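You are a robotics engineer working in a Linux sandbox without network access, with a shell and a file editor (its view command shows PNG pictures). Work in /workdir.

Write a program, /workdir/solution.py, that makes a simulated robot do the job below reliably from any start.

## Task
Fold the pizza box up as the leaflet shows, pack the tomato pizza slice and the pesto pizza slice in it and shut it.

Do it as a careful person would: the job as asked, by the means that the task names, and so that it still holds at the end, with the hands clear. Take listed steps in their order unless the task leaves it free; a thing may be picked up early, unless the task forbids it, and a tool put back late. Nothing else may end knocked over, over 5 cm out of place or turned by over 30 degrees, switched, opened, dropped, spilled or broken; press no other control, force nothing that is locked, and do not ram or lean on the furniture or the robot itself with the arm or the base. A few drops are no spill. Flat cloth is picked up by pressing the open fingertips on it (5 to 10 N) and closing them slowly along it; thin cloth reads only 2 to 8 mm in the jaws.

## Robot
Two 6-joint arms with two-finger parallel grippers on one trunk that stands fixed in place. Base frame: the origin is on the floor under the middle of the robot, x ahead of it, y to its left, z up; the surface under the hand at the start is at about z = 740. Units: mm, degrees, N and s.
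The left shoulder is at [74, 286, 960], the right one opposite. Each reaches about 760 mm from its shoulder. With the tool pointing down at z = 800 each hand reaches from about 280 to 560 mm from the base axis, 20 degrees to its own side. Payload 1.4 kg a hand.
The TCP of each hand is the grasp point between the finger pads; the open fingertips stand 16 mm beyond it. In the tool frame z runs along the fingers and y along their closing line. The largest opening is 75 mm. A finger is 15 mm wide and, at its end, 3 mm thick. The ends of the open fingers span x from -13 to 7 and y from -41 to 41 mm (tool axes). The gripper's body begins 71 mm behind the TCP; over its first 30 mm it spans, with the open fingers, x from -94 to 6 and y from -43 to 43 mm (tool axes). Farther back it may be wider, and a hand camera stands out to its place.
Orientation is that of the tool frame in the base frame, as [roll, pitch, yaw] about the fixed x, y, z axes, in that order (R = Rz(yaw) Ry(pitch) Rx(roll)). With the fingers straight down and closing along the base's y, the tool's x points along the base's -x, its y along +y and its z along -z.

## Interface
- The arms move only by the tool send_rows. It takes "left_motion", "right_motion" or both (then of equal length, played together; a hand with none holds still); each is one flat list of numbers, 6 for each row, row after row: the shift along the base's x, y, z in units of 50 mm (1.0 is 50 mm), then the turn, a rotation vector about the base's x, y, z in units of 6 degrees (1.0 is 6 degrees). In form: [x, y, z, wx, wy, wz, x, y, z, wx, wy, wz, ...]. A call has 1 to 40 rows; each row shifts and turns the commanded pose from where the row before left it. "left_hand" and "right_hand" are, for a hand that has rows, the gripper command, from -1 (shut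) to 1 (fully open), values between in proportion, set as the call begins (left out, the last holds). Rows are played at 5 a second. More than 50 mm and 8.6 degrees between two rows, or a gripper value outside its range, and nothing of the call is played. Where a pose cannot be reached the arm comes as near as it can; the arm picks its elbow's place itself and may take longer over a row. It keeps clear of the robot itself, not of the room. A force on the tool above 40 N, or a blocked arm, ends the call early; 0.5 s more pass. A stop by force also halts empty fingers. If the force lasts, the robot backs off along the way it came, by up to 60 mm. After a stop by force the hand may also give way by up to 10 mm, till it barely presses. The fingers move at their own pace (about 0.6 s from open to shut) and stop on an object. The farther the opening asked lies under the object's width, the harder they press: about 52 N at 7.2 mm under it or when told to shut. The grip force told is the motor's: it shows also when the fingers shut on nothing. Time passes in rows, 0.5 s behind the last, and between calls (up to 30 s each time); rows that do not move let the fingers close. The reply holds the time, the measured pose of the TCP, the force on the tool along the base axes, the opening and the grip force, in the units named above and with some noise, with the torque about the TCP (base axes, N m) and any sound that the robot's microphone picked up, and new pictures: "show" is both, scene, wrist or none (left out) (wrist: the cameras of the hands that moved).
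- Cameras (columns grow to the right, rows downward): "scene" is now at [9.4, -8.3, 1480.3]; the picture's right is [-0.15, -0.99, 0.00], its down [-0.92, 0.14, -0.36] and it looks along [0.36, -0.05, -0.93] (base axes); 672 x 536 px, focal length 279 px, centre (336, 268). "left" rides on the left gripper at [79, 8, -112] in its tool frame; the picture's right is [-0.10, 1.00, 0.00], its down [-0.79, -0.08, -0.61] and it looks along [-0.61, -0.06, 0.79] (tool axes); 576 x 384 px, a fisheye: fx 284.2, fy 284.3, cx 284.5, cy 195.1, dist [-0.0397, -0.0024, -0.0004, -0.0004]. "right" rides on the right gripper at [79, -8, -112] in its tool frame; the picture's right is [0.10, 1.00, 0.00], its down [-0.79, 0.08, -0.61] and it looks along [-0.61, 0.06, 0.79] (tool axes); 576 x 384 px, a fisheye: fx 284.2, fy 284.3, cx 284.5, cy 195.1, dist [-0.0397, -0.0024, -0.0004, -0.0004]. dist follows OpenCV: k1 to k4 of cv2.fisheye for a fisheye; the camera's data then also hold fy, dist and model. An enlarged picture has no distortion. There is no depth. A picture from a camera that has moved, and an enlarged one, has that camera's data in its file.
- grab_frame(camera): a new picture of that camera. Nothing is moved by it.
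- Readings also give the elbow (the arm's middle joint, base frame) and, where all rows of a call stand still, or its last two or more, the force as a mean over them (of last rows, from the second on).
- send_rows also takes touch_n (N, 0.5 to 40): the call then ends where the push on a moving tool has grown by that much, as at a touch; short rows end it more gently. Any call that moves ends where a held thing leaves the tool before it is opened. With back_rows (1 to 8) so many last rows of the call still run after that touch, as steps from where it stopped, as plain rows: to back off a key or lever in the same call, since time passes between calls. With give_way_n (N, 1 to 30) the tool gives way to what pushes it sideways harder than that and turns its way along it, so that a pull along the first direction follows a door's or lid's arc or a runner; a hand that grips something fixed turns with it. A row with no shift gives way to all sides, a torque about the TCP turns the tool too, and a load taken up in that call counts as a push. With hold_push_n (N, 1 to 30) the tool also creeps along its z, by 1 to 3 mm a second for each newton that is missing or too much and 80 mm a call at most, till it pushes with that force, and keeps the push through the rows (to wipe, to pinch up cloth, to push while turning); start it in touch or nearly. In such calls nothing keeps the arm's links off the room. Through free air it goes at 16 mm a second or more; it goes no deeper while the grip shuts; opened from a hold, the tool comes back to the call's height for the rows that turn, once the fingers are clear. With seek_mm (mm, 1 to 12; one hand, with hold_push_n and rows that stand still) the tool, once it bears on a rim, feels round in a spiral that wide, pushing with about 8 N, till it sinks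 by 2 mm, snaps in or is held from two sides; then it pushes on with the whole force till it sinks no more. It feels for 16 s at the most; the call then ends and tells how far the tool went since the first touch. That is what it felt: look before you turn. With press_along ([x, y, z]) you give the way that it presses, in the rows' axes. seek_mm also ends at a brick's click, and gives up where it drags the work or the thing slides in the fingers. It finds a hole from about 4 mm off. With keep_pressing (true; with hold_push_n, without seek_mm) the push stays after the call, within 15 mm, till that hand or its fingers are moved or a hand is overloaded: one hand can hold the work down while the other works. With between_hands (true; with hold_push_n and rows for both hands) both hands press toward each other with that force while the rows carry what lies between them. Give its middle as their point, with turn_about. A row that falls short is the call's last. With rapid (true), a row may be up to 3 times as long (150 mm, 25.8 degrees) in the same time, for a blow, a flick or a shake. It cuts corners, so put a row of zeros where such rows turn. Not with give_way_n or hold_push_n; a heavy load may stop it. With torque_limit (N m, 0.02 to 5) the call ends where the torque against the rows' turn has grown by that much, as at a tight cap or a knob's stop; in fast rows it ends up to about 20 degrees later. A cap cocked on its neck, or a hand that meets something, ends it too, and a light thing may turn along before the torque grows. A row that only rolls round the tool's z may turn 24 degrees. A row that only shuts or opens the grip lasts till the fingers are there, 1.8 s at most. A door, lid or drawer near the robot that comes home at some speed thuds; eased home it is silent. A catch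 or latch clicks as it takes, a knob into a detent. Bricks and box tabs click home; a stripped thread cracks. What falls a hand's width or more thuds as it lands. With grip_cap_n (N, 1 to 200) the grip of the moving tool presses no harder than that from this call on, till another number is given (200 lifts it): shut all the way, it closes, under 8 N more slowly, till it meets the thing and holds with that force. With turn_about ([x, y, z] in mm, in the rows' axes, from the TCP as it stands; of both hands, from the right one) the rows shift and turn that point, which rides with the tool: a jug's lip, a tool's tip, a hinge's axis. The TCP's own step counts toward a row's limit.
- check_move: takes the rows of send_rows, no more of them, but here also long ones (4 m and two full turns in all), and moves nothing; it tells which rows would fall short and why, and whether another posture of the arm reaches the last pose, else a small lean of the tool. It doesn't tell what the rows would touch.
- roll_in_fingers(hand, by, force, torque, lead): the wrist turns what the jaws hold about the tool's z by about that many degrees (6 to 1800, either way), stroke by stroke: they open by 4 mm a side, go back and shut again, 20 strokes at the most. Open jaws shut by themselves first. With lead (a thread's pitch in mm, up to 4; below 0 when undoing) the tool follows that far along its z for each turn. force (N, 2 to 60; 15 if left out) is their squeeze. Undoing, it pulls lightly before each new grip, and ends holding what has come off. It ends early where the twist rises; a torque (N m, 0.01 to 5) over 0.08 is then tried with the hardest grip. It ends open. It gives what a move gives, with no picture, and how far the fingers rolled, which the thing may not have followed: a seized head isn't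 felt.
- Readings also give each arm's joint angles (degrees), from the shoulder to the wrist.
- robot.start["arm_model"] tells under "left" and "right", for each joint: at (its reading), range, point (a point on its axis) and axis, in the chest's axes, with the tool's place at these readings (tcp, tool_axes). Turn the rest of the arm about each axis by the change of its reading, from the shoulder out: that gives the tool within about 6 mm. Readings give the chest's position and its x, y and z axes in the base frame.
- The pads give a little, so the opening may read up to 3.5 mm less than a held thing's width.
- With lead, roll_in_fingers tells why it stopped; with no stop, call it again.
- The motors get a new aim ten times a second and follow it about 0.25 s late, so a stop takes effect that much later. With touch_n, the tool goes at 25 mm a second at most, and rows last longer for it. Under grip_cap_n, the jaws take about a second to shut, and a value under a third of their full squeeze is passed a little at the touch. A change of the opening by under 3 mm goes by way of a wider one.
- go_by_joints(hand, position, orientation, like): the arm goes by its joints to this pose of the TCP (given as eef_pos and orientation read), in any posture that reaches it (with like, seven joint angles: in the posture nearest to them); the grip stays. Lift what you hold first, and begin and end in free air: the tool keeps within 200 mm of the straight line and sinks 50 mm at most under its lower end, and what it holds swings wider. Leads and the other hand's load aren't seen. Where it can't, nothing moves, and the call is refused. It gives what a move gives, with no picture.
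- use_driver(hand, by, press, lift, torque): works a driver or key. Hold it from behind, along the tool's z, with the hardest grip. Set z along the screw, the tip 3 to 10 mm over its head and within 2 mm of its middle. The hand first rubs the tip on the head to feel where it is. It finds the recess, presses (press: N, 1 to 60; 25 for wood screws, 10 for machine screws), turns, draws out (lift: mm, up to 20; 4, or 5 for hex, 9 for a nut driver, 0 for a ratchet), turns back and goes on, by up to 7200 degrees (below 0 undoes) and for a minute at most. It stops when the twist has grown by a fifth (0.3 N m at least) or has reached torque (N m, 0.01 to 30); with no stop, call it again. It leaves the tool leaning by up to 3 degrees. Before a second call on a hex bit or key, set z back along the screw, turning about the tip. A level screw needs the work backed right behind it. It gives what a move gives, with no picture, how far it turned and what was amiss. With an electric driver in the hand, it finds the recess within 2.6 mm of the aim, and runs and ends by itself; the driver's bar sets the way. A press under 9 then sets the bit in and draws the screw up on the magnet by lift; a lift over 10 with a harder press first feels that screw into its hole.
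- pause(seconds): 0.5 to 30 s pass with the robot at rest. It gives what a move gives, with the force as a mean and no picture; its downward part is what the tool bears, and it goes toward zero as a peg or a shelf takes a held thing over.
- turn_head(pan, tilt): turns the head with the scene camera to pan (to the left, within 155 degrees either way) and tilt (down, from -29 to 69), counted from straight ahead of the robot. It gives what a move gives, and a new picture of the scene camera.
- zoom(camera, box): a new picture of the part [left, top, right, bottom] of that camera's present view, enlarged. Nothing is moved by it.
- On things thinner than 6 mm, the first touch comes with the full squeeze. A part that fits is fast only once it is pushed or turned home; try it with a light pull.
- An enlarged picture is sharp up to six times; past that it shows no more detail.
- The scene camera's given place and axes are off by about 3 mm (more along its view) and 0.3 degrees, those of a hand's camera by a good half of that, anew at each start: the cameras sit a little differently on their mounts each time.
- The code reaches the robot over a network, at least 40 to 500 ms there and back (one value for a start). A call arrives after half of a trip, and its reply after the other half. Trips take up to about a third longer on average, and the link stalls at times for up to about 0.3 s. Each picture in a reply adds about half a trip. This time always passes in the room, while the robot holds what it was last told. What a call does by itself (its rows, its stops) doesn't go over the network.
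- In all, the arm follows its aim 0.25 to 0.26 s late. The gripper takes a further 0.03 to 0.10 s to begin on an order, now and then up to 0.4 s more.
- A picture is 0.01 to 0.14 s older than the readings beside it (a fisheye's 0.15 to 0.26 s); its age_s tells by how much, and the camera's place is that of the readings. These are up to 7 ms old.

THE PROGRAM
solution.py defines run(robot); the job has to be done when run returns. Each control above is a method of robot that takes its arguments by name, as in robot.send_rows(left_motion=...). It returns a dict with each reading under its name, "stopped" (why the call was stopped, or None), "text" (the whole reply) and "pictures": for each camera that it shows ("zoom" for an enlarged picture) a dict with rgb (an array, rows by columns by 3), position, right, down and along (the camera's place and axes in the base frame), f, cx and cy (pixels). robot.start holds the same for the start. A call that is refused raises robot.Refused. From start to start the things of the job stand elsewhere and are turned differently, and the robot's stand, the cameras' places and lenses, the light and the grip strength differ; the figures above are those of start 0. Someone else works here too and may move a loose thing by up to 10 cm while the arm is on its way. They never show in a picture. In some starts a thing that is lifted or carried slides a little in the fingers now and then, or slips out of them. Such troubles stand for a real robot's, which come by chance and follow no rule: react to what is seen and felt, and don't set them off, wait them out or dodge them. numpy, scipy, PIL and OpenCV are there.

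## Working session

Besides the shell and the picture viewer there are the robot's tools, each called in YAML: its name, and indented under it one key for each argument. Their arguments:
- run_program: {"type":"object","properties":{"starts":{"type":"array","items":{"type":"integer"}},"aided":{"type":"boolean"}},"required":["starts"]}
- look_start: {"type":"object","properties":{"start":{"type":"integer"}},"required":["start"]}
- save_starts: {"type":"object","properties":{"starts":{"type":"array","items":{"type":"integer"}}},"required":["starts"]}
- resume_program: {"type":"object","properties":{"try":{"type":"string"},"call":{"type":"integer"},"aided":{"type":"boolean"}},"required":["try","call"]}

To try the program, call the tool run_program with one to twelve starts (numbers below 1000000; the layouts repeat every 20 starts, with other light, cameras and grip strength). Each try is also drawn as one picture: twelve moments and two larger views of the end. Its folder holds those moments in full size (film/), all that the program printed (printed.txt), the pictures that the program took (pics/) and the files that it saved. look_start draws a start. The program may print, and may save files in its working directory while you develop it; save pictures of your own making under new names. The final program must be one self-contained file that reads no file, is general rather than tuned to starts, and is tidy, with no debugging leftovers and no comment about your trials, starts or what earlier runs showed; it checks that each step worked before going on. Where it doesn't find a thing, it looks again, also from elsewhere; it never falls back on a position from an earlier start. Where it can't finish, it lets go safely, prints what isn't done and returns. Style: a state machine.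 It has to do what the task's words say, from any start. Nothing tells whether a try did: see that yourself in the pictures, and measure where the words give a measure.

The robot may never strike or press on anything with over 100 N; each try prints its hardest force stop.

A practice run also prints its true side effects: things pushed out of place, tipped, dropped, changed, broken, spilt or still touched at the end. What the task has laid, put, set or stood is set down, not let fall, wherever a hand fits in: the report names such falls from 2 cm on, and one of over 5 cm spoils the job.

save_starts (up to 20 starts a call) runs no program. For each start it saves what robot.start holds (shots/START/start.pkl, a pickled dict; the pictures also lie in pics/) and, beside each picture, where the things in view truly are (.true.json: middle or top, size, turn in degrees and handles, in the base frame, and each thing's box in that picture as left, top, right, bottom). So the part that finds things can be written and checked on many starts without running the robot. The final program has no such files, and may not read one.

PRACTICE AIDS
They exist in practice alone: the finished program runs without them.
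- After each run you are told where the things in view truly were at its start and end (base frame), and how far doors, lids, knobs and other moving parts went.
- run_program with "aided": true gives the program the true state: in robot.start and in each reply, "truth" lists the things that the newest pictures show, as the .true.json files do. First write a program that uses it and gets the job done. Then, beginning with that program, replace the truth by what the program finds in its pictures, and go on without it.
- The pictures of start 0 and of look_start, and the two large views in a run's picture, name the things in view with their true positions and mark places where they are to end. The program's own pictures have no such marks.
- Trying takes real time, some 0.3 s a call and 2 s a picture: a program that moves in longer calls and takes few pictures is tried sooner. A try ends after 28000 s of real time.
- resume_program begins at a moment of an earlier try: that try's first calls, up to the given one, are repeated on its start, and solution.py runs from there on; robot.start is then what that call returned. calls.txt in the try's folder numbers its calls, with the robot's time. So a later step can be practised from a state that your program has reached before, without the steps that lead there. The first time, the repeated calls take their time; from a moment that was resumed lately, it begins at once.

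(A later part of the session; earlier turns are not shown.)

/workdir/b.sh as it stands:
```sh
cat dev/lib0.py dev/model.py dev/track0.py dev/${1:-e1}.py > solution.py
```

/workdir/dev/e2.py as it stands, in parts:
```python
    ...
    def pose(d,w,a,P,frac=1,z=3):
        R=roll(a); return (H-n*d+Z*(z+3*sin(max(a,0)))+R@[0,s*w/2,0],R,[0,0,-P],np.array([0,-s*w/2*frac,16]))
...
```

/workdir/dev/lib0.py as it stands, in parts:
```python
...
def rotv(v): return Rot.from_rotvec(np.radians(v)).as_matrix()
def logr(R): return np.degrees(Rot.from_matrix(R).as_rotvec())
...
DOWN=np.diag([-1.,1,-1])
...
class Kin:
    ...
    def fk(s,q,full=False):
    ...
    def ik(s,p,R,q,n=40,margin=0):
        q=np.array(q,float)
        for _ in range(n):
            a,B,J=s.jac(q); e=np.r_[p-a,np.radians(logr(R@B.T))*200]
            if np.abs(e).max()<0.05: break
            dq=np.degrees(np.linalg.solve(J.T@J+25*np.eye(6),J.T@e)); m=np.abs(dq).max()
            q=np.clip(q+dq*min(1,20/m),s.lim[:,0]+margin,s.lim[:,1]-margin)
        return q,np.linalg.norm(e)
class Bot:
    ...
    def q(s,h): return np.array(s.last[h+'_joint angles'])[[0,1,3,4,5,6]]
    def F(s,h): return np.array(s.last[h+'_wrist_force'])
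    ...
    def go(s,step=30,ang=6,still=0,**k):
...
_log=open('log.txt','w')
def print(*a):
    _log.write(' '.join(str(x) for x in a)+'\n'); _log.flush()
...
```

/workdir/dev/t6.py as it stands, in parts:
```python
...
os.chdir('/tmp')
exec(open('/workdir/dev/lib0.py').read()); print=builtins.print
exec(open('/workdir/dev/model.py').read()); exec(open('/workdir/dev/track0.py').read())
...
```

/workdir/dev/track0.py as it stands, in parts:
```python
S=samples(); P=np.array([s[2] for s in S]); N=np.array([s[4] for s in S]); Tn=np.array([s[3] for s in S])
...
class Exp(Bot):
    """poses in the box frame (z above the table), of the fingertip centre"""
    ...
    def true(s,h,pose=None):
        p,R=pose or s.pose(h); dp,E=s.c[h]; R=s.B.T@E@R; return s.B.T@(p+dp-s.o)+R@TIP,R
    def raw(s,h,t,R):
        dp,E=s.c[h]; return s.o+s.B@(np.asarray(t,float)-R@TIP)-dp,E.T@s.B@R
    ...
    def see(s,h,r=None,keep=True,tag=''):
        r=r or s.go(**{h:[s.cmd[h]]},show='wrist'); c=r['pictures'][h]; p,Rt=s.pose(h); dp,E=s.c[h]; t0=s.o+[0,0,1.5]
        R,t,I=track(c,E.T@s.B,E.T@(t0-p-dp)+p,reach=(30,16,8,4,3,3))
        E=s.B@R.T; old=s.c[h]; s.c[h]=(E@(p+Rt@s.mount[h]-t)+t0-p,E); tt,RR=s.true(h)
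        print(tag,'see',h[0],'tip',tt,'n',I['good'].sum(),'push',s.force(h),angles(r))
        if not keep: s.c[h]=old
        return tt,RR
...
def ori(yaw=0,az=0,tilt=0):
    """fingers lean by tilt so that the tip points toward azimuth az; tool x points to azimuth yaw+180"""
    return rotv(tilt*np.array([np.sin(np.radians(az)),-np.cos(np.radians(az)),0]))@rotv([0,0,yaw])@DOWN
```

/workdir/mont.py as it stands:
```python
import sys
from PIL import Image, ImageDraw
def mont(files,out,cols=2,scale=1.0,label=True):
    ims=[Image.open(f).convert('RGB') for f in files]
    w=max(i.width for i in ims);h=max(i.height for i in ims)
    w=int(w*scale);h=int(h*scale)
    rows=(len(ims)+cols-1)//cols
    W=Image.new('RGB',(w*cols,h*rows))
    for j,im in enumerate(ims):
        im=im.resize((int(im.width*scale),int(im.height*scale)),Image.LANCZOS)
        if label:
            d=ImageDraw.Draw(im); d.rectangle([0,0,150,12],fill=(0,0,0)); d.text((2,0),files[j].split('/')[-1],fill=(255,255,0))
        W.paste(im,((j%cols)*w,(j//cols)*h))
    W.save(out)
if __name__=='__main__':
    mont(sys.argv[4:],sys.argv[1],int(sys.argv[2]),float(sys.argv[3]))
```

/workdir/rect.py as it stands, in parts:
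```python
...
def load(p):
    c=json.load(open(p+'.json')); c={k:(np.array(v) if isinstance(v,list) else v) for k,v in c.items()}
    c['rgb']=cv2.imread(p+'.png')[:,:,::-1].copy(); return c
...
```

```bash
cd /workdir; ls pics runs | head -80; cat runs/024_start6/log.txt | cut -c1-260 | head -60
```

```text
pics:

runs:
002_start6
003_start6
004_start6
005_start6
006_start6
006_start9
007_start6
008_start6
009_start6
010_start6
011_start6
012_start6
013_start6
014_start6
015_start6
016_start6
017_start6
018_start6
019_start6
020_start6
021_start6
022_start6
023_start6
024_start6
 see l tip [85.8  3.6 52.5] n 179 push [ 0.1 -0.2  0. ] ([356.0, 120.0, 741.0], 1.0, 0) 
 see l tip [86.   1.2  9. ] n 153 push [-0.1 -0.3 -0.3] ([356.0, 120.0, 741.0], 1.0, 0) 
press in [-33.1   2.7   1.2] w 74.6 g 0.1 roll -2.6 dq [ 3.8 -1.7  3.3] F [-4.  -0.2 15.4] M [-1.1 -5.6 -0.3] ([356.0, 120.0, 741.0], 1.0, 0) 
shut in [-27.6   3.    0.9] w 64.6 g 10.2 roll -2.0 dq [ 3.7 -1.2  3.4] F [ 0.8 -0.1 12.4] M [-0.8  4.1 -0.7] ([358.0, 120.0, 741.0], 1.0, 0) right side 0
roll in [-31.6   4.6  -1.3] w 56.6 g 0.0 roll 13.8 dq [5.1 5.7 4.6] F [ 0.8 -0.1 18.5] M [-0.2  5.2 -1. ] ([358.0, 121.0, 741.0], 1.0, 0) right side 6
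open in [-30.5   3.6   2. ] w 74.8 g 0.2 roll 15.1 dq [1.5 2.5 0. ] F [ 0.8 -1.3  2.6] M [-0.2 -0.2  0.1] ([356.0, 121.0, 741.0], 1.0, 0) right side 6
clear ([356.0, 122.0, 741.0], 1.0, 0) right side 6
press in [-3.   2.   0.5] w 48.0 g 0.3 roll -2.1 dq [ 4.2 -1.3  4.3] F [ 0.1 -0.2 15.3] M [-0.1  4.1 -0.1] ([356.0, 122.0, 741.0], 1.0, 0) right side 6
shut in [-3.5  1.2  0.4] w 38.4 g 14.3 roll -2.2 dq [ 4.6 -1.3  5.2] F [ 0.7 -0.7 18.3] M [-0.1  3.1 -0.3] ([356.0, 122.0, 741.0], 1.0, 0) right side 6
roll in [-4.5  0.9 -0.3] w 36.7 g 16.0 roll 7.4 dq [5.3 3.8 5.3] F [ 0.1  0.9 19.6] M [-0.4  4.7 -1.7] ([356.0, 122.0, 741.0], 1.0, 0) right side 16
roll in [-4.2  2.1 -1.7] w 33.9 g 14.6 roll 18.8 dq [4.2 8.1 3.2] F [ 2.5 -0.5 15.3] M [ 0.3  3.7 -0.3] ([356.0, 122.0, 741.0], 1.0, 0) right side 28
roll in [-3.3  1.7 -0.7] w 32.9 g 16.2 roll 31.1 dq [ 3.2 10.4  1.1] F [ 2.6 -1.4 10.8] M [ 0.9  2.3 -0.9] ([356.0, 122.0, 741.0], 1.0, 0) right side 40
open in [-0.5  0.4  3. ] w 49.6 g 0.2 roll 32.3 dq [0.5 3.1 0.1] F [ 1.9 -1.6  0.5] M [ 0.   0.4 -0.2] ([354.0, 122.0, 741.0], 1.0, 0) right side 15
clear ([354.0, 122.0, 742.0], 1.0, 0) right side 15
pinch 15.9 6.881230120285196 52.1 13.7230543250014
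under in [15.  -0.1 13.6] w 23.9 g 0.2 roll -20.5 dq [ 0.3  0.7 -0.4] F [ 3.3 -0.4  0.8] M [ 0.5 -0.3 -0.1] ([354.0, 122.0, 742.0], 1.0, 0) right side 15
pinch in [20.1 -0.5 21.2] w 4.8 g 55.1 roll -23.4 dq [ 2.2 -4.6  3.1] F [1.8 1.  8.1] M [ 0.6  4.2 -1. ] ([352.0, 122.0, 741.0], 0.0, 0) right side 39
turn in [13.1 -0.5 27.6] w 3.7 g 55.0 roll -12.0 dq [ 1.5 -1.8  3.6] F [ 2.6 -0.8  8. ] M [ 2.1  3.7 -1.7] ([352.0, 122.0, 741.0], 0.0, 0) right side 58
turn in [ 3.2 -0.5 31.2] w 2.9 g 55.2 roll -0.8 dq [ 1.6 -1.9  3.6] F [ 1.4 -0.3 10.4] M [ 1.3  3.3 -1.2] ([352.0, 122.0, 741.0], 0.0, 0) right side 77
turn in [-6.2 -0.4 31.1] w 2.1 g 54.8 roll 10.8 dq [ 1.8 -1.   3.8] F [-1.8 -0.1  9.9] M [2.8 2.6 0.1] ([352.0, 122.0, 741.0], 0.0, 0) right side 95
turn in [-13.7  -0.2  28.8] w 2.3 g 55.2 roll 23.2 dq [2.1 0.6 3.4] F [-3.6  0.7 10.6] M [2.8 1.9 0.6] ([352.0, 122.0, 741.0], 1.0, 0) right side 109
turn in [-16.2  -0.3  24.9] w 2.1 g 55.2 roll 36.1 dq [1.7 3.  2.7] F [-0.7 -0.8  5.9] M [ 1.4  1.  -0.4] ([357.0, 121.0, 741.0], 1.0, 0) right side 123
back in [-5.6 -1.5 28.6] w 2.1 g 55.5 roll 25.3 dq [0.9 2.3 1.8] F [-1.6  2.4  3.7] M [-2.6  0.2 -1. ] ([362.0, 118.0, 742.0], 2.0, 0) right side 113
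back in [ 1.4 -2.  31. ] w 1.9 g 54.9 roll 13.1 dq [1.2 1.5 2.6] F [-1.7  0.   3.8] M [-1.9  0.8 -0.3] ([362.0, 117.0, 741.0], 2.0, 0) right side 101
back in [ 8.3 -3.3 32.4] w 1.9 g 55.6 roll 0.8 dq [1.4 0.2 3.1] F [-1.9 -0.1  3.6] M [-2.7  0.5  0.1] ([363.0, 117.0, 742.0], 1.0, 0) right side 89
open in [-5.4 -2.1 32. ] w 29.9 g 0.1 roll 0.9 dq [ 0.1  0.1 -0.1] F [-2.4  0.   0.2] M [ 0.3 -0.4  0.2] ([361.0, 117.0, 742.0], 1.0, 0) right side 65
clear ([359.0, 118.0, 742.0], 1.0, 0) right side 63
pinch 63.3 22 18.700000000000003 10.613784530303075
under in [-9.3  3.3  9.7] w 21.1 g 0.2 roll -8.7 dq [-0.7 -0.1 -0.3] F [ 1.3  0.5 -0.1] M [ 0.   0.4 -0.1] ([359.0, 118.0, 742.0], 1.0, 0) right side 63
pinch in [1.6 3.8 8.5] w 2.1 g 55.1 roll -9.2 dq [ 0.9 -1.   0.7] F [-1.7  1.2  2.6] M [-0.3  0.7 -0.1] ([361.0, 118.0, 741.0], 0.0, 0) right side 80
turn in [0.2 5.  7.9] w 2.1 g 54.6 roll 1.4 dq [1.3 0.5 1. ] F [ 2.2 -2.5  6. ] M [5.  1.2 0. ] ([361.0, 119.0, 742.0], 0.0, 0) right side 91
turn in [-1.   5.2  7. ] w 2.1 g 56.1 roll 11.9 dq [1.1 1.6 0.4] F [ 0.7 -2.8  6.6] M [4.2 1.  0.3] ([360.0, 119.0, 741.0], 0.0, 0) right side 101
turn in [-3.9  5.6  6. ] w 2.1 g 54.8 roll 22.1 dq [1.1 2.5 0.2] F [ 1.8 -1.6  6.4] M [ 3.7  0.8 -0.1] ([359.0, 120.0, 741.0], 0.0, 0) right side 111
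turn in [-6.5  5.6  5. ] w 2.1 g 54.8 roll 32.6 dq [ 1.3  3.6 -0.1] F [0.6 0.4 2.5] M [ 0.7  0.4 -2.1] ([359.0, 121.0, 741.0], 0.0, 0) right side 122
turn in [-7.4  6.3  3.7] w 2.1 g 55.2 roll 42.6 dq [ 1.6  3.4 -0.2] F [ 1.9 -0.1  3.2] M [ 2.2  0.6 -0.8] ([358.0, 121.0, 741.0], 0.0, 0) right side 132
back in [-5.3  6.3  5.4] w 2.1 g 55.2 roll 33.1 dq [ 0.7  2.5 -0.7] F [-0.7  1.   3. ] M [-1.1  0.3 -1.3] ([359.0, 120.0, 741.0], 1.0, 0) right side 122
back in [-5.9  6.   6.2] w 2.1 g 54.9 roll 22.4 dq [ 0.9  1.9 -0.4] F [-1.   0.4  2.2] M [-1.   0.   0.1] ([358.0, 120.0, 742.0], 1.0, 0) right side 112
back in [-4.5  7.2  7.1] w 2.1 g 54.8 roll 11.7 dq [1.1 1.2 0.2] F [-1.6  1.4  2.2] M [-0.7 -0.1 -0.3] ([357.0, 120.0, 741.0], 1.0, 0) right side 101
open in [-17.1   7.9   4.9] w 30.1 g 0.3 roll 11.8 dq [0.1 0.  0.1] F [ 0.8 -0.2  0.1] M [ 0.   0.2 -0.2] ([355.0, 120.0, 741.0], 1.0, 0) right side 74
clear ([353.0, 121.0, 741.0], 1.0, 0) right side 71
```

View /workdir/start0/pics/000_scene.png

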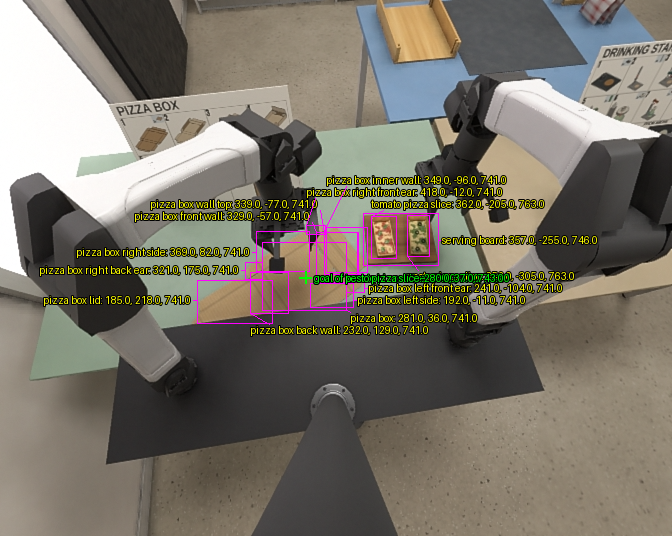

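```bash
cd /workdir; ls runs/002_start6 runs/002_start6/pics runs/003_start6/pics runs/004_start6/pics | head -80; python3 -c "
import json
d=json.load(open('shots/6/pics/000_scene.true.json')) if __import__('os').path.exists('shots/6/pics/000_scene.true.json') else None
print(json.dumps(d)[:3000])
"; ls shots/6 shots/6/pics
```

```text
runs/002_start6:
calls.txt
film
film.png
pics
printed.txt
solution.py

runs/002_start6/pics:
000_left.json
000_left.png
000_right.json
000_right.png
000_scene.json
000_scene.png
001_zoom.json
001_zoom.png
002_zoom.json
002_zoom.png
003_zoom.json
003_zoom.png
004_zoom.json
004_zoom.png
005_zoom.json
005_zoom.png
006_zoom.json
006_zoom.png
007_zoom.json
007_zoom.png
008_zoom.json
008_zoom.png
009_zoom.json
009_zoom.png

runs/003_start6/pics:
000_left.json
000_left.png
000_right.json
000_right.png
000_scene.json
000_scene.png
032_left.json
032_left.png
033_zoom.json
033_zoom.png
034_left.json
034_left.png
036_zoom.json
036_zoom.png
037_left.json
037_left.png
038_zoom.json
038_zoom.png
040_left.json
040_left.png
041_zoom.json
041_zoom.png

runs/004_start6/pics:
000_left.json
000_left.png
000_right.json
000_right.png
000_scene.json
000_scene.png
003_zoom.json
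003_zoom.png
005_zoom.json
005_zoom.png
008_zoom.json
008_zoom.png
010_zoom.json
010_zoom.png
{"time_s": 0.0, "things": [{"name": "pizza box", "centre": [356.0, 120.0, 741.0], "size": [163.0, 173.0, 3.0], "yaw": 1.0, "tilt": 0, "foot_top_z": [740.0, 743.0], "box": [271, 284, 344, 346]}, {"name": "tomato pizza slice", "centre": [458.0, -245.0, 763.0], "size": [125.0, 52.0, 22.0], "yaw": -113.0, "tilt": 0, "foot_top_z": [752.0, 773.0], "box": [420, 275, 470, 311]}, {"name": "pizza box inside", "top": [356.0, 122.0, 743.0], "size": [136.0, 136.0], "yaw": 1.0}, {"name": "pesto pizza slice", "centre": [547.0, -290.0, 763.0], "size": [125.0, 52.0, 22.0], "yaw": -120.0, "tilt": 0, "foot_top_z": [752.0, 773.0], "box": [434, 251, 482, 286]}, {"name": "pizza box lid flap", "centre": [352.0, 421.0, 741.0], "handles": [[351.0, 428.0, 741.0]], "moves": "turns", "axis": [1.0, 0.01, 0.0], "pivot": [352.0, 407.0, 741.0], "now": 0.0, "shut_open": [90.0, 0.0], "box": [189, 280, 216, 326]}, {"name": "pizza box lid", "centre": [353.0, 326.0, 741.0], "moves": "turns", "axis": [1.0, 0.01, 0.0], "pivot": [354.0, 244.0, 741.0], "now": 0.0, "shut_open": [90.0, 0.0], "box": [197, 278, 271, 335]}, {"name": "pizza box right lid wing", "centre": [444.0, 330.0, 741.0], "handles": [[451.0, 337.0, 741.0]], "moves": "turns", "axis": [0.01, -1.0, 0.0], "pivot": [430.0, 327.0, 741.0], "now": 0.0, "shut_open": [90.0, 0.0], "box": [219, 270, 269, 284]}, {"name": "pizza box left lid wing", "centre": [262.0, 327.0, 741.0], "handles": [[255.0, 334.0, 741.0]], "moves": "turns", "axis": [-0.01, 1.0, 0.0], "pivot": [276.0, 325.0, 741.0], "now": 0.0, "shut_open": [90.0, 0.0], "box": [200, 328, 255, 344]}, {"name": "slim beaker", "centre": [400.0, -790.0, 796.0], "size": [58.0, 58.0, 112.0], "yaw": -90.0, "tilt": 0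, "foot_top_z": [740.0, 852.0], "box": [644, 321, 672, 349]}, {"name": "pizza box back wall", "centre": [354.0, 226.0, 741.0], "moves": "turns", "axis": [1.0, 0.01, 0.0], "pivot": [355.0, 207.0, 741.0], "now": -0.0, "shut_open": [90.0, 0.0], "box": [257, 283, 284, 338]}, {"name": "pizza box right back ear", "centre": [454.0, 226.0, 741.0], "handles": [[450.0, 242.0, 741.0]], "moves": "turns", "axis": [1.0, 0.01, 0.0], "pivot": [455.0, 205.0, 741.0], "now": 0.0, "shut_open": [90.0, 0.0], "box": [271, 273, 287, 283]}, {"name": "beaker ring", "centre": [256.0, -839.0, 748.0], "size": [127.0, 69.0, 16.0], "yaw": -82.0, "tilt": 0, "foot_top_z": [740.0, 756.0]}, {"name": "pizza box left back ear", "centre": [255.0, 223.0, 741.0], "handles": [[262.0, 239.0, 741.0]], "moves": "turns", "axis": [1.0, 0.01, 0.0], "pivot": [254.0, 202.0, 741.0], "now": 0.0, "shut_open": [90.0, 0.0], "box": [253, 337, 272, 351]}, {"name": "spacer tube", "centre": [430.0, -900.0, 790.0], "size": [25.0, 25.0, 100.0], "yaw": -90.0, "tilt": 0, "foot_top_z": [740.0, 840.0]}, {"name": "leaflet", "centre": [656.0, 231.0, 873.0], "size": [420.0, 193.0, 265.0], "yaw": -80.0, "tilt": 0, "foot_top_z": [740.0, 1005.0], "box": [202, 143, 360, 251]}, {"name": "serving board", "centre": [502.0, -267.0, 746.0], "size"
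shots/6:
pics
start.pkl

shots/6/pics:
000_left.json
000_left.png
000_left.true.json
000_right.json
000_right.png
000_right.true.json
000_scene.json
000_scene.png
000_scene.true.json
```

```bash
cd /workdir; python3 mont.py /tmp/l.png 3 0.62 runs/002_start6/pics/00[1-9]_zoom.png
```

```text
(no output)
```

View /tmp/l.png

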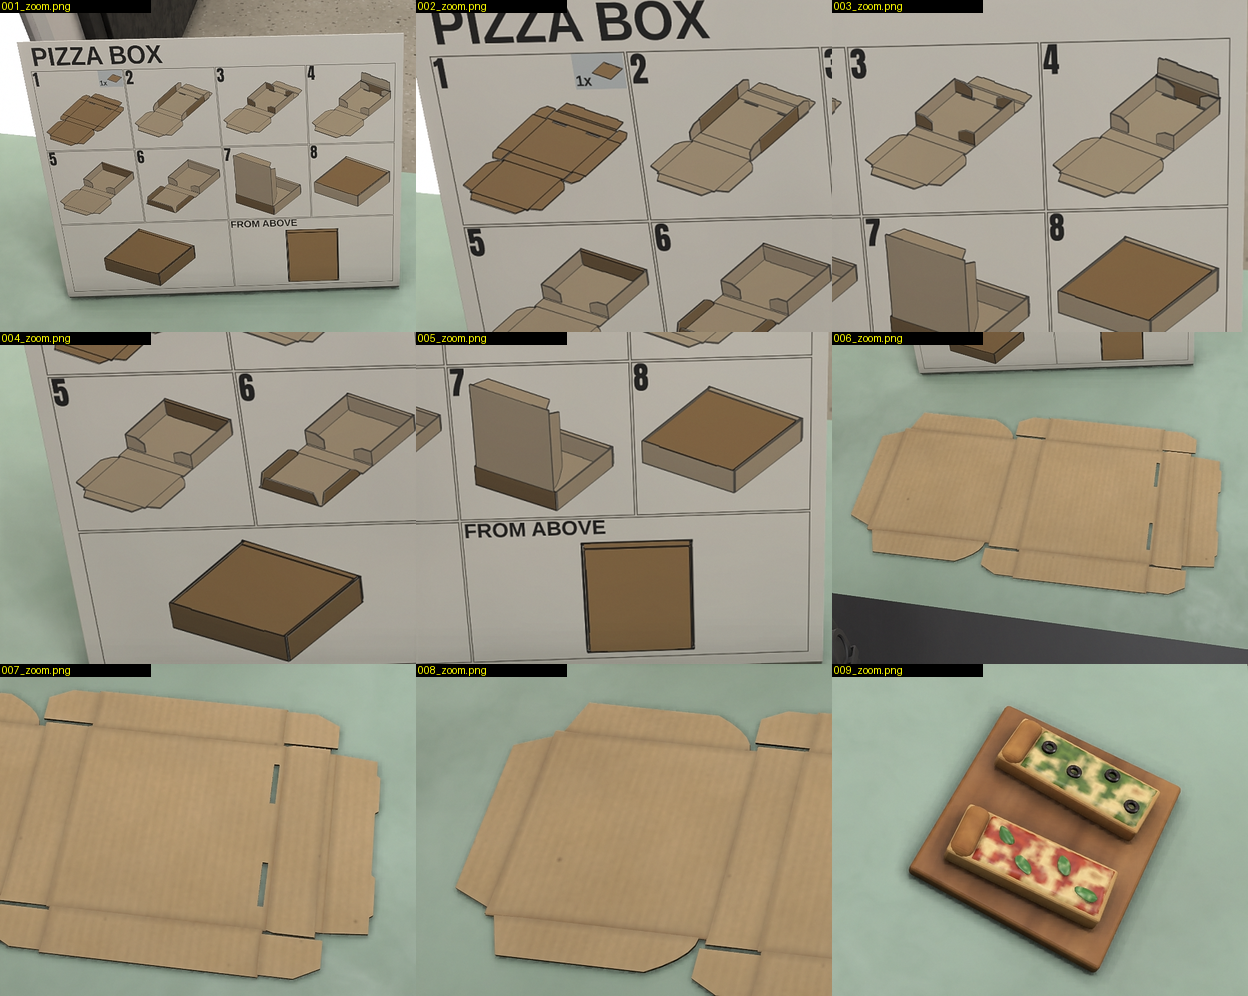

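```bash
cd /workdir; cat > dev/e4.py <<'EOF'
def main(robot):
    b=Exp(robot,(356,120,.8)); rng=np.random.default_rng(1); D=[]
    b.go(right=[(np.array([250,-330,980.]),DOWN)])
    for h in('left','right'):
        K=b.K[h]; n=0
        while n<26:
            t=np.array([rng.uniform(-90,100),rng.uniform(-20,260) if h=='left' else rng.uniform(-170,40),rng.uniform(40,110)])
            R=ori(rng.uniform(-130,130),rng.uniform(0,360),rng.uniform(0,40))
            p,Rr=b.raw(h,t,R); q0=b.q(h); q,e=K.ik(p,Rr,q0,margin=6)
            if e>.5 or (p+Rr@[79,0,-112])[0]<200 or (p+Rr@[79,0,-112])[2]<830: continue
            way=[K.fk(q0+(q-q0)*f) for f in np.linspace(0,1,12)[1:]]
            lo=min(w[0][2] for w in way)
            if lo<785 or min(w[0][0] for w in way)<240: continue
            r=b.go(**{h:way},show='wrist',ang=8,step=45); n+=1
            c=r['pictures'][h]; b.see(h,r,keep=True)
            D.append(dict(h=h,q=b.q(h),pose=b.pose(h),cmd=b.cmd[h],q0=q0,c={k:v for k,v in c.items() if k!='rgb'},corr=b.c[h],F=b.F(h)))
        pickle.dump((D,b.am,b.mount,b.o,b.B),open('cal.pkl','wb'))
        if h=='left':
            q0=b.q(h); q,e=K.ik(np.array([250,400,980.]),DOWN,np.array(b.am[h]['at'])[[0,1,3,4,5,6]])
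            b.go(left=[(b.cmd[h][0]+[0,0,60],b.cmd[h][1])]); q0=b.q(h); b.go(left=[K.fk(q0+(q-q0)*f) for f in np.linspace(0,1,12)[1:]])
EOF
sh b.sh e4; python3 -c "
import pickle;d=pickle.load(open('shots/6/start.pkl','rb'));print(d['arm_model']['left'])"
```

```text
{'at': [-26.75, 25.0, 0.0, 80.03, 74.37, 90.64, -26.63], 'range': [[-148.0, 173.0], [-88.0, 118.0], [0.0, 0.0], [2.0, 175.0], [-88.0, 88.0], [2.0, 178.0], [-118.0, 118.0]], 'point': [[60.0, 300.0, -40.9], [77.9, 309.0, 0.0], [77.9, 309.0, 0.0], [177.5, 359.2, 239.3], [402.7, 472.7, 233.7], [438.6, 490.9, 160.1], [403.5, 473.6, 124.4]], 'axis': [[0.0, 0.0, -1.0], [-0.4501, 0.893, 0.0], [0.0, 0.0, 0.0], [-0.4501, 0.893, 0.0], [-0.4501, 0.893, 0.0], [0.8929, 0.4501, 0.0104], [-0.0042, -0.0147, 0.9999]], 'slides': [False, False, False, False, False, False, False], 'tcp': [360.1, 475.4, -6.8], 'tool_axes': [[-1.0, -0.0021, -0.0043], [-0.0021, 0.9999, 0.0147], [0.0042, 0.0147, -0.9999]]}
```

run_program:
  starts: [6]
  aided: true

```text
start 6: the program ran to its end; ended at 205 s after 56 calls; force stops 0; side effects: none; picture: runs/025_start6/film.png
truly, at the start (base frame, mm): pizza box middle [356.0, 120.0, 741.0], turned 1.0 degrees; tomato pizza slice middle [458.0, -245.0, 763.0], turned -113.0 degrees; pizza box inside top [356.0, 122.0, 743.0], turned 1.0 degrees; pesto pizza slice middle [547.0, -290.0, 763.0], turned -120.0 degrees; pizza box lid flap middle [352.0, 421.0, 741.0], turned to 0.0 degrees (shut 90.0, open 0.0); pizza box lid middle [353.0, 326.0, 741.0], turned to 0.0 degrees (shut 90.0, open 0.0); pizza box right lid wing middle [444.0, 330.0, 741.0], turned to 0.0 degrees (shut 90.0, open 0.0); pizza box left lid wing middle [262.0, 327.0, 741.0], turned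 to 0.0 degrees (shut 90.0, open 0.0); slim beaker middle [400.0, -790.0, 796.0], turned -90.0 degrees; pizza box back wall middle [354.0, 226.0, 741.0], turned to -0.0 degrees (shut 90.0, open 0.0); pizza box right back ear middle [454.0, 226.0, 741.0], turned to 0.0 degrees (shut 90.0, open 0.0); beaker ring middle [256.0, -839.0, 748.0], turned -82.0 degrees; pizza box left back ear middle [255.0, 223.0, 741.0], turned to 0.0 degrees (shut 90.0, open 0.0); spacer tube middle [430.0, -900.0, 790.0], turned -90.0 degrees; leaflet middle [656.0, 231.0, 873.0], turned -80.0 degrees; serving board middle [502.0, -267.0, 746.0], turned -116.0 degrees
truly, at the end (base frame, mm): pizza box middle [356.0, 120.0, 741.0], turned 1.0 degrees; tomato pizza slice middle [458.0, -245.0, 763.0], turned -113.0 degrees; pizza box inside top [356.0, 122.0, 743.0], turned 1.0 degrees; pesto pizza slice middle [547.0, -290.0, 763.0], turned -120.0 degrees; pizza box right front ear middle [457.0, 16.0, 741.0], turned to 0.0 degrees (shut 90.0, open 0.0); pizza box front wall middle [358.0, 15.0, 741.0], turned to -0.0 degrees (shut 90.0, open 0.0); pizza box wall top middle [358.0, -7.0, 741.0], turned to 0.0 degrees (shut 90.0, open 0.0); pizza box inner wall middle [358.0, -28.0, 741.0], turned to 0.0 degrees (shut 90.0, open 0.0); pizza box right side middle [456.0, 122.0, 741.0], turned to 0.0 degrees (shut 90.0, open 0.0); pizza box left front ear middle [258.0, 13.0, 741.0], turned to 0.0 degrees (shut 90.0, open 0.0); pizza box left side middle [256.0, 119.0, 741.0], turned to 0.0 degrees (shut 90.0, open 0.0); pizza box right back ear middle [454.0, 226.0, 741.0], turned to 0.0 degrees (shut 90.0, open 0.0); pizza box back wall middle [354.0, 226.0, 741.0], turned to -0.0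 degrees (shut 90.0, open 0.0); pizza box left lid wing middle [262.0, 327.0, 741.0], turned to 0.0 degrees (shut 90.0, open 0.0); pizza box lid flap middle [352.0, 421.0, 741.0], turned to 0.0 degrees (shut 90.0, open 0.0); pizza box lid middle [353.0, 326.0, 741.0], turned to 0.0 degrees (shut 90.0, open 0.0)
truly, parts that move: pizza box lid flap turns from 90 (shut) to 0 (open) degrees: 0 at the start, 0 to 0 on the way, 0 at the end; pizza box lid turns from 90 (shut) to 0 (open) degrees: 0 at the start, 0 to 0 on the way, 0 at the end; pizza box right lid wing turns from 90 (shut) to 0 (open) degrees: 0 at the start, 0 to 0 on the way, 0 at the end; pizza box left lid wing turns from 90 (shut) to 0 (open) degrees: 0 at the start, 0 to 0 on the way, 0 at the end; pizza box back wall turns from 90 (shut) to 0 (open) degrees: -0 at the start, -0 to -0 on the way, -0 at the end; pizza box right back ear turns from 90 (shut) to 0 (open) degrees: 0 at the start, 0 to 0 on the way, 0 at the end; pizza box left back ear turns from 90 (shut) to 0 (open) degrees: 0 at the start, 0 to 0 on the way, 0 at the end; pizza box inner wall turns from 90 (shut) to 0 (open) degrees: 0 at the start, 0 to 0 on the way, 0 at the end
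```

```bash
cd /workdir; cut -c1-70 runs/025_start6/log.txt | awk '{print}' | sed -n '1,52p' | awk '{printf "%s | ", $0} NR%3==0{print ""}' | sed 's/ see //g; s/push[^|]*//g' ; cat > dev/t7.py <<'EOF'
import sys,os; os.chdir('/tmp')
exec(open('/workdir/dev/lib0.py').read().replace("def print(*a)","def _p(*a)"))
from scipy.optimize import least_squares
D,am,mount,o,B=pickle.load(open('/workdir/runs/025_start6/cal.pkl','rb'))
for h in('left','right'):
    K=Kin(am[h]); d=[x for x in D if x['h']==h]
    obs=[]
    for x in d:
        p,R=x['pose']; dp,E=x['corr']; c=x['c']
        q,e=K.ik(p,R,x['q'])
        obs.append((q,p+dp,E@R,x['q']-q,np.sign(x['q']-x['q0'])))
    print(h,'q-ik',np.mean([o_[3] for o_ in obs],0),np.std([o_[3] for o_ in obs],0))
    def grav(q):
        p,R,A,P=K.fk(q,True); pts=[((P[1]+P[2])/2,1.5,1),((P[2]+P[3])/2,1.,2),(P[4],.4,3),(p-R[:,2]*110+R[:,0]*-20,.9,5)]
        return np.array([sum(np.cross(A[j],c-P[j])@[0,0,-9.81*m] for c,m,l in pts if l>=j) for j in range(6)])/1000
    G=np.array([grav(o_[0]) for o_ in obs])
    def res(x,mode):
        out=[]
        for (q,p,R,_,sg),g in zip(obs,G):
            dq=x[:6]+(x[12:18]*g if mode>0 else 0)+(x[18:24]*np.sign(g) if mode>1 else 0)+(x[24:30]*sg if mode>2 else 0)
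            a,A=K.fk(q+dq); a=a+A@x[6:9]; A=A@rotv(x[9:12])
            out.append(np.r_[p-a-np.r_[x[30:32],0],logr(R@A.T)*3])
        return np.array(out)
    for mode in range(4):
        s=least_squares(lambda x:np.r_[res(x,mode).ravel(),x*.3],np.zeros(32),loss='soft_l1')
        r=res(s.x,mode); np.set_printoptions(precision=2)
        print(mode,'mad',np.median(np.abs(r),0)*1.48,'\n  off',s.x[:6],'mnt',s.x[6:12],'\n  g',s.x[12:18],'bl',s.x[18:24],'dir',s.x[24:30],s.x[30:])
    print('raw',np.std(res(np.zeros(32),0),0))
EOF
python3 dev/t7.py
```

```text
l tip [  7.9 249.8  51.3] n 119 | l tip [-30.4 197.1  59.6] n 202 | l tip [ 86.2 181.2  76.5] n 69 | 
l tip [13.2 16.2 81.8] n 143 | l tip [-60.5 204.2  93.7] n 139 | l tip [-38.9  -7.1  83.5] n 200 | 
l tip [ 63.3 220.8  89.9] n 219 | l tip [69.1  1.5 95.5] n 151 | l tip [38.6 28.7 66.8] n 158 | 
l tip [-65.9 158.2  65.2] n 102 | l tip [ 70.7 155.5  98.8] n 195 | l tip [98.9 49.2 58.6] n 144 | 
l tip [43.3 16.1 65.5] n 139 | l tip [ 24.2 208.1  89. ] n 236 | l tip [-67.1  42.8  60.9] n 138 | 
l tip [ 33.4 118.9  44.1] n 138 | l tip [ 11.6 204.4  58.8] n 131 | l tip [89.9 97.9 60.7] n 138 | 
l tip [-52.3 251.4  91.5] n 237 | l tip [-17.9 127.1  42.1] n 226 | l tip [95.9 51.4 97.8] n 136 | 
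l tip [-11.6 190.4  44.3] n 218 | l tip [-67.5  50.6  80.8] n 186 | l tip [ 69.6 178.6  85.7] n 201 | 
l tip [-66.  255.9  75.7] n 102 | l tip [-62.3 128.6  52.7] n 137 | r tip [ -74.  -138.5   56.2] n 258 | 
r tip [-74.5 -97.2  38.8] n 200 | r tip [ -39.3 -143.9   88.1] n 253 | r tip [ -5.9 -33.2  53.4] n 183 | 
r tip [-48.2 -83.8  68.3] n 173 | r tip [  62.6 -150.2   49.5] n 135 | r tip [-59.4 -94.6  61.7] n 186 | 
r tip [-36.9 -48.2  82.6] n 253 | r tip [-39.  -51.6  91.6] n 187 | r tip [  42.  -141.3   89.6] n 247 | 
r tip [ -44.1 -117.3   78.6] n 280 | r tip [-58.2 -73.1  60.9] n 225 | r tip [  61.3 -156.    89.5] n 177 | 
r tip [-52.9 -78.4  76.1] n 211 | r tip [-53.2 -73.3  62.2] n 249 | r tip [  1.9 -39.9  65.7] n 233 | 
r tip [ -72.7 -120.8  108.2] n 103 | r tip [ 34.7 -78.5  72.2] n 233 | r tip [-62.8 -89.   45. ] n 240 | 
r tip [-57.2  16.5  50.9] n 134 | r tip [ -86.5 -128.    64.1] n 157 | r tip [-51.  -58.8  87.8] n 202 | 
r tip [ -76.8 -102.8   56.3] n 106 | r tip [-24.5  20.   97.3] n 188 | r tip [   5.6 -132.2   87.3] n 275 | 
r tip [  65.1 -101.4   87.4] n 156 | left q-ik [-0.  0. -0. -0. -0. -0.] [0.  0.  0.1 0.1 0.  0. ]
0 mad [1.52 2.02 0.93 1.24 1.62 2.9 ] 
  off [ 0.14 -0.18  1.34 -1.51  0.41  1.64] mnt [-1.5  -1.59 -4.01 -0.18 -0.27 -0.37] 
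  g [-0. -0.  0.  0.  0.  0.] bl [0. 0. 0. 0. 0. 0.] dir [0. 0. 0. 0. 0. 0.] [2.04 1.1 ]
1 mad [1.   2.02 0.65 1.03 0.85 2.73] 
  off [ 0.12 -1.81  0.51 -0.8   0.46  1.5 ] mnt [-0.35 -1.2   0.31 -0.17  0.21 -0.51] 
  g [-0.    0.11  0.19  1.15  2.28  0.66] bl [-0. -0.  0. -0.  0.  0.] dir [0. 0. 0. 0. 0. 0.] [2.76 0.38]
2 mad [0.9  1.89 0.62 1.11 0.9  3.16] 
  off [ 0.14 -0.87  0.27 -0.89  0.48  1.47] mnt [-0.28 -1.22 -0.13 -0.19  0.21 -0.47] 
  g [-0.    0.11  0.19  1.2   1.23  3.42] bl [-0.   -0.87  0.27 -0.03  0.24 -0.27] dir [ 0.  0. -0. -0.  0.  0.] [2.78 0.49]
3 mad [0.74 1.01 0.62 0.94 1.3  1.42] 
  off [ 0.05 -0.2   0.07 -1.22  0.49  1.43] mnt [-0.88 -1.17 -2.94 -0.17  0.09 -0.47] 
  g [0.   0.04 0.18 0.57 0.42 2.73] bl [-0.   -0.2   0.07 -0.05  0.19 -0.06] dir [-0.39 -0.12 -0.16 -0.11 -0.2  -0.56] [-0.06  0.14]
raw [2.43 2.91 1.39 1.69 1.95 2.59]
right q-ik [-0.   -0.03  0.01 -0.01 -0.    0.01] [0.03 0.05 0.1  0.07 0.03 0.04]
0 mad [1.45 1.27 1.08 0.9  1.44 2.06] 
  off [-0.39  0.25  1.2   0.17 -0.9   1.15] mnt [-0.06  1.35 -2.06 -0.07 -0.17  0.13] 
  g [-0.  0. -0.  0. -0. -0.] bl [ 0. -0.  0. -0. -0.  0.] dir [ 0. -0. -0.  0.  0. -0.] [ 6.07 -1.42]
1 mad [1.25 1.48 1.14 0.56 1.07 1.33] 
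  off [-0.22 -0.21 -1.66  0.05 -0.96  1.06] mnt [ 0.75  0.69  0.38 -0.02  0.22  0.5 ] 
  g [-0.   -0.01  0.77  0.49  1.52  4.28] bl [ 0.  0.  0. -0. -0. -0.] dir [-0.  0.  0. -0. -0.  0.] [ 7.52 -1.35]
2 mad [1.32 1.27 1.15 0.52 1.2  1.36] 
  off [-0.3  -0.02 -0.89  0.04 -0.99  0.93] mnt [0.83 0.48 0.14 0.03 0.23 0.54] 
  g [-0.   -0.03  0.79  0.01  1.53  4.64] bl [ 0.   -0.02 -0.89  0.17  0.01 -0.03] dir [ 0. -0. -0. -0.  0.  0.] [ 6.84 -0.88]
3 mad [0.82 0.84 1.09 0.65 0.79 1.02] 
  off [-0.3  -0.05 -1.12  0.62 -0.95  0.98] mnt [ 0.01  0.71 -1.87  0.03 -0.08  0.41] 
  g [-0.    0.08  0.57  0.   -0.06  1.61] bl [-0.   -0.05 -1.12  0.15  0.09 -0.1 ] dir [-0.27 -0.21 -0.07 -0.08 -0.24 -0.44] [ 4.41 -3.15]
raw [2.43 2.72 3.04 1.4  1.48 1.82]
```

```bash
cd /workdir; cat >> dev/t7.py <<'EOF'
    E=[];S=[]
    for x,o_ in zip(d,obs):
        qc,_=K.ik(*x['cmd'],o_[0]); E.append(qc-o_[0]); S.append(o_[4])
    E=np.array(E);S=np.array(S)
    for j in range(6):
        A=np.c_[np.ones(len(E)),S[:,j],G[:,j]]; c=np.linalg.lstsq(A,E[:,j],rcond=1e-4)[0]; print('  cmd-read J%d'%(j+1),c,'res %.2f'%np.std(E[:,j]-A@c),'G',G[:,j].mean().round(2),G[:,j].std().round(2))
EOF
python3 dev/t7.py | grep cmd-read; python3 - <<'EOF'
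import pickle,json,numpy as np
for i in range(20):
    d=pickle.load(open(f'/workdir/shots/{i}/start.pkl','rb')); T={t['name']:t for t in json.load(open(f'/workdir/shots/{i}/pics/000_scene.true.json'))['things']}
    L=T.get('leaflet',{}); B=T.get('serving board',{})
    print(i,d['chest position'],d['chest axes'][0],T['pizza box']['centre'],T['pizza box']['yaw'],'leaf',L.get('centre'),L.get('yaw'),'board',B.get('centre'),B.get('yaw'),d['head pan, tilt'])
print([k for k in d])
EOF
```

```text
  cmd-read J1 [0.06 0.16 0.  ] res 0.16 G 0.0 0.0
  cmd-read J2 [ 0.18  0.35 -0.01] res 0.21 G 7.41 1.84
  cmd-read J3 [-0.06  0.27 -0.01] res 0.37 G 3.69 0.36
  cmd-read J4 [-0.09  0.16 -0.37] res 0.29 G -0.07 0.3
  cmd-read J5 [-0.05  0.18 -0.56] res 0.11 G -0.01 0.19
  cmd-read J6 [-0.02  0.17 -0.49] res 0.18 G -0.01 0.05
  cmd-read J1 [-0.02  0.15  0.  ] res 0.10 G 0.0 0.0
  cmd-read J2 [-0.32  0.34  0.03] res 0.21 G 10.07 0.94
  cmd-read J3 [ 0.64  0.21 -0.19] res 0.34 G 4.25 0.31
  cmd-read J4 [ 0.23  0.1  -0.12] res 0.28 G 0.05 0.26
  cmd-read J5 [-0.04  0.22 -0.21] res 0.11 G 0.05 0.21
  cmd-read J6 [-0.03  0.21  0.47] res 0.15 G -0.01 0.05
0 [-0.0, -0.0, 960.0] [1.0, -0.0004, 0.0] [281.0, 36.0, 741.0] 28.0 leaf None None board [357.0, -255.0, 746.0] 174.0 [-8.5, 68.7]
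1 [0.1, -0.0, 960.1] [1.0, -0.0004, 0.0] [470.0, 170.0, 741.0] 14.0 leaf None None board None None [-5.0, 57.6]
2 [-0.0, 0.3, 959.9] [1.0, -0.0004, 0.0] [384.0, 166.0, 741.0] 21.0 leaf None None board [280.0, -142.0, 746.0] 114.0 [15.1, 67.8]
3 [0.0, -0.1, 959.9] [1.0, -0.0004, 0.0] [326.0, 73.0, 741.0] 32.0 leaf None None board None None [1.4, 56.1]
4 [-0.1, 0.1, 959.9] [1.0, -0.0004, 0.0] [445.0, 216.0, 741.0] 2.0 leaf None None board [358.0, -133.0, 746.0] -157.0 [0.1, 63.6]
5 [0.0, 0.0, 959.8] [1.0, -0.0004, 0.0] [324.0, 276.0, 741.0] 33.0 leaf None None board [377.0, -133.0, 746.0] -60.0 [7.5, 65.6]
6 [0.3, 0.1, 960.1] [1.0, -0.0004, 0.0] [356.0, 120.0, 741.0] 1.0 leaf [656.0, 231.0, 873.0] -80.0 board [502.0, -267.0, 746.0] -116.0 [7.2, 56.8]
7 [-0.0, -0.0, 959.9] [1.0, -0.0004, 0.0] [251.0, 49.0, 741.0] -23.0 leaf None None board [297.0, -283.0, 746.0] 14.0 [-11.2, 68.1]
8 [-0.3, -0.1, 960.1] [1.0, -0.0004, 0.0] [290.0, 194.0, 741.0] 49.0 leaf None None board None None [9.1, 61.2]
9 [-0.0, 0.1, 960.3] [1.0, -0.0004, 0.0] [283.0, 131.0, 741.0] 10.0 leaf None None board [320.0, -173.0, 746.0] -144.0 [1.5, 68.6]
10 [-0.1, -0.1, 959.8] [1.0, -0.0004, 0.0] [303.0, 47.0, 741.0] -16.0 leaf None None board [310.0, -261.0, 746.0] 90.0 [-8.5, 68.4]
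11 [0.0, -0.2, 960.0] [1.0, -0.0004, 0.0] [311.0, 158.0, 741.0] 20.0 leaf None None board None None [-1.4, 62.0]
12 [-0.2, -0.0, 960.0] [1.0, -0.0004, 0.0] [413.0, 233.0, 741.0] -30.0 leaf None None board None None [16.5, 60.0]
13 [0.1, -0.1, 959.8] [1.0, -0.0004, 0.0] [392.0, 174.0, 741.0] 14.0 leaf None None board None None [4.7, 61.8]
14 [0.1, 0.1, 959.9] [1.0, 0.0, 0.0] [363.0, 202.0, 741.0] -16.0 leaf None None board None None [16.2, 60.8]
15 [0.0, 0.1, 960.1] [1.0, -0.0004, 0.0] [342.0, 265.0, 741.0] -7.0 leaf None None board None None [6.8, 60.1]
16 [0.2, 0.1, 959.8] [1.0, -0.0004, 0.0] [410.0, 166.0, 741.0] -8.0 leaf None None board None None [-0.3, 58.6]
17 [0.1, 0.1, 960.0] [1.0, -0.0004, 0.0] [401.0, 150.0, 741.0] -3.0 leaf None None board None None [2.2, 62.3]
18 [-0.0, -0.0, 959.9] [1.0, -0.0004, 0.0] [452.0, 62.0, 741.0] -13.0 leaf None None board [451.0, -223.0, 746.0] 89.0 [0.6, 60.1]
19 [0.1, -0.1, 960.0] [1.0, -0.0004, 0.0] [341.0, 104.0, 741.0] -22.0 leaf None None board None None [-0.4, 61.8]
['stopped', 'text', 'time_s', 'left_eef_pos', 'left_orientation', 'left_wrist_force', 'left_moment', 'left_grip_width', 'left_grasp_force', 'left_joint angles', 'left_elbow', 'right_eef_pos', 'right_orientation', 'right_wrist_force', 'right_moment', 'right_grip_width', 'right_grasp_force', 'right_joint angles', 'right_elbow', 'chest position', 'chest axes', 'head pan, tilt', 'pictures', 'arm_model']
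```

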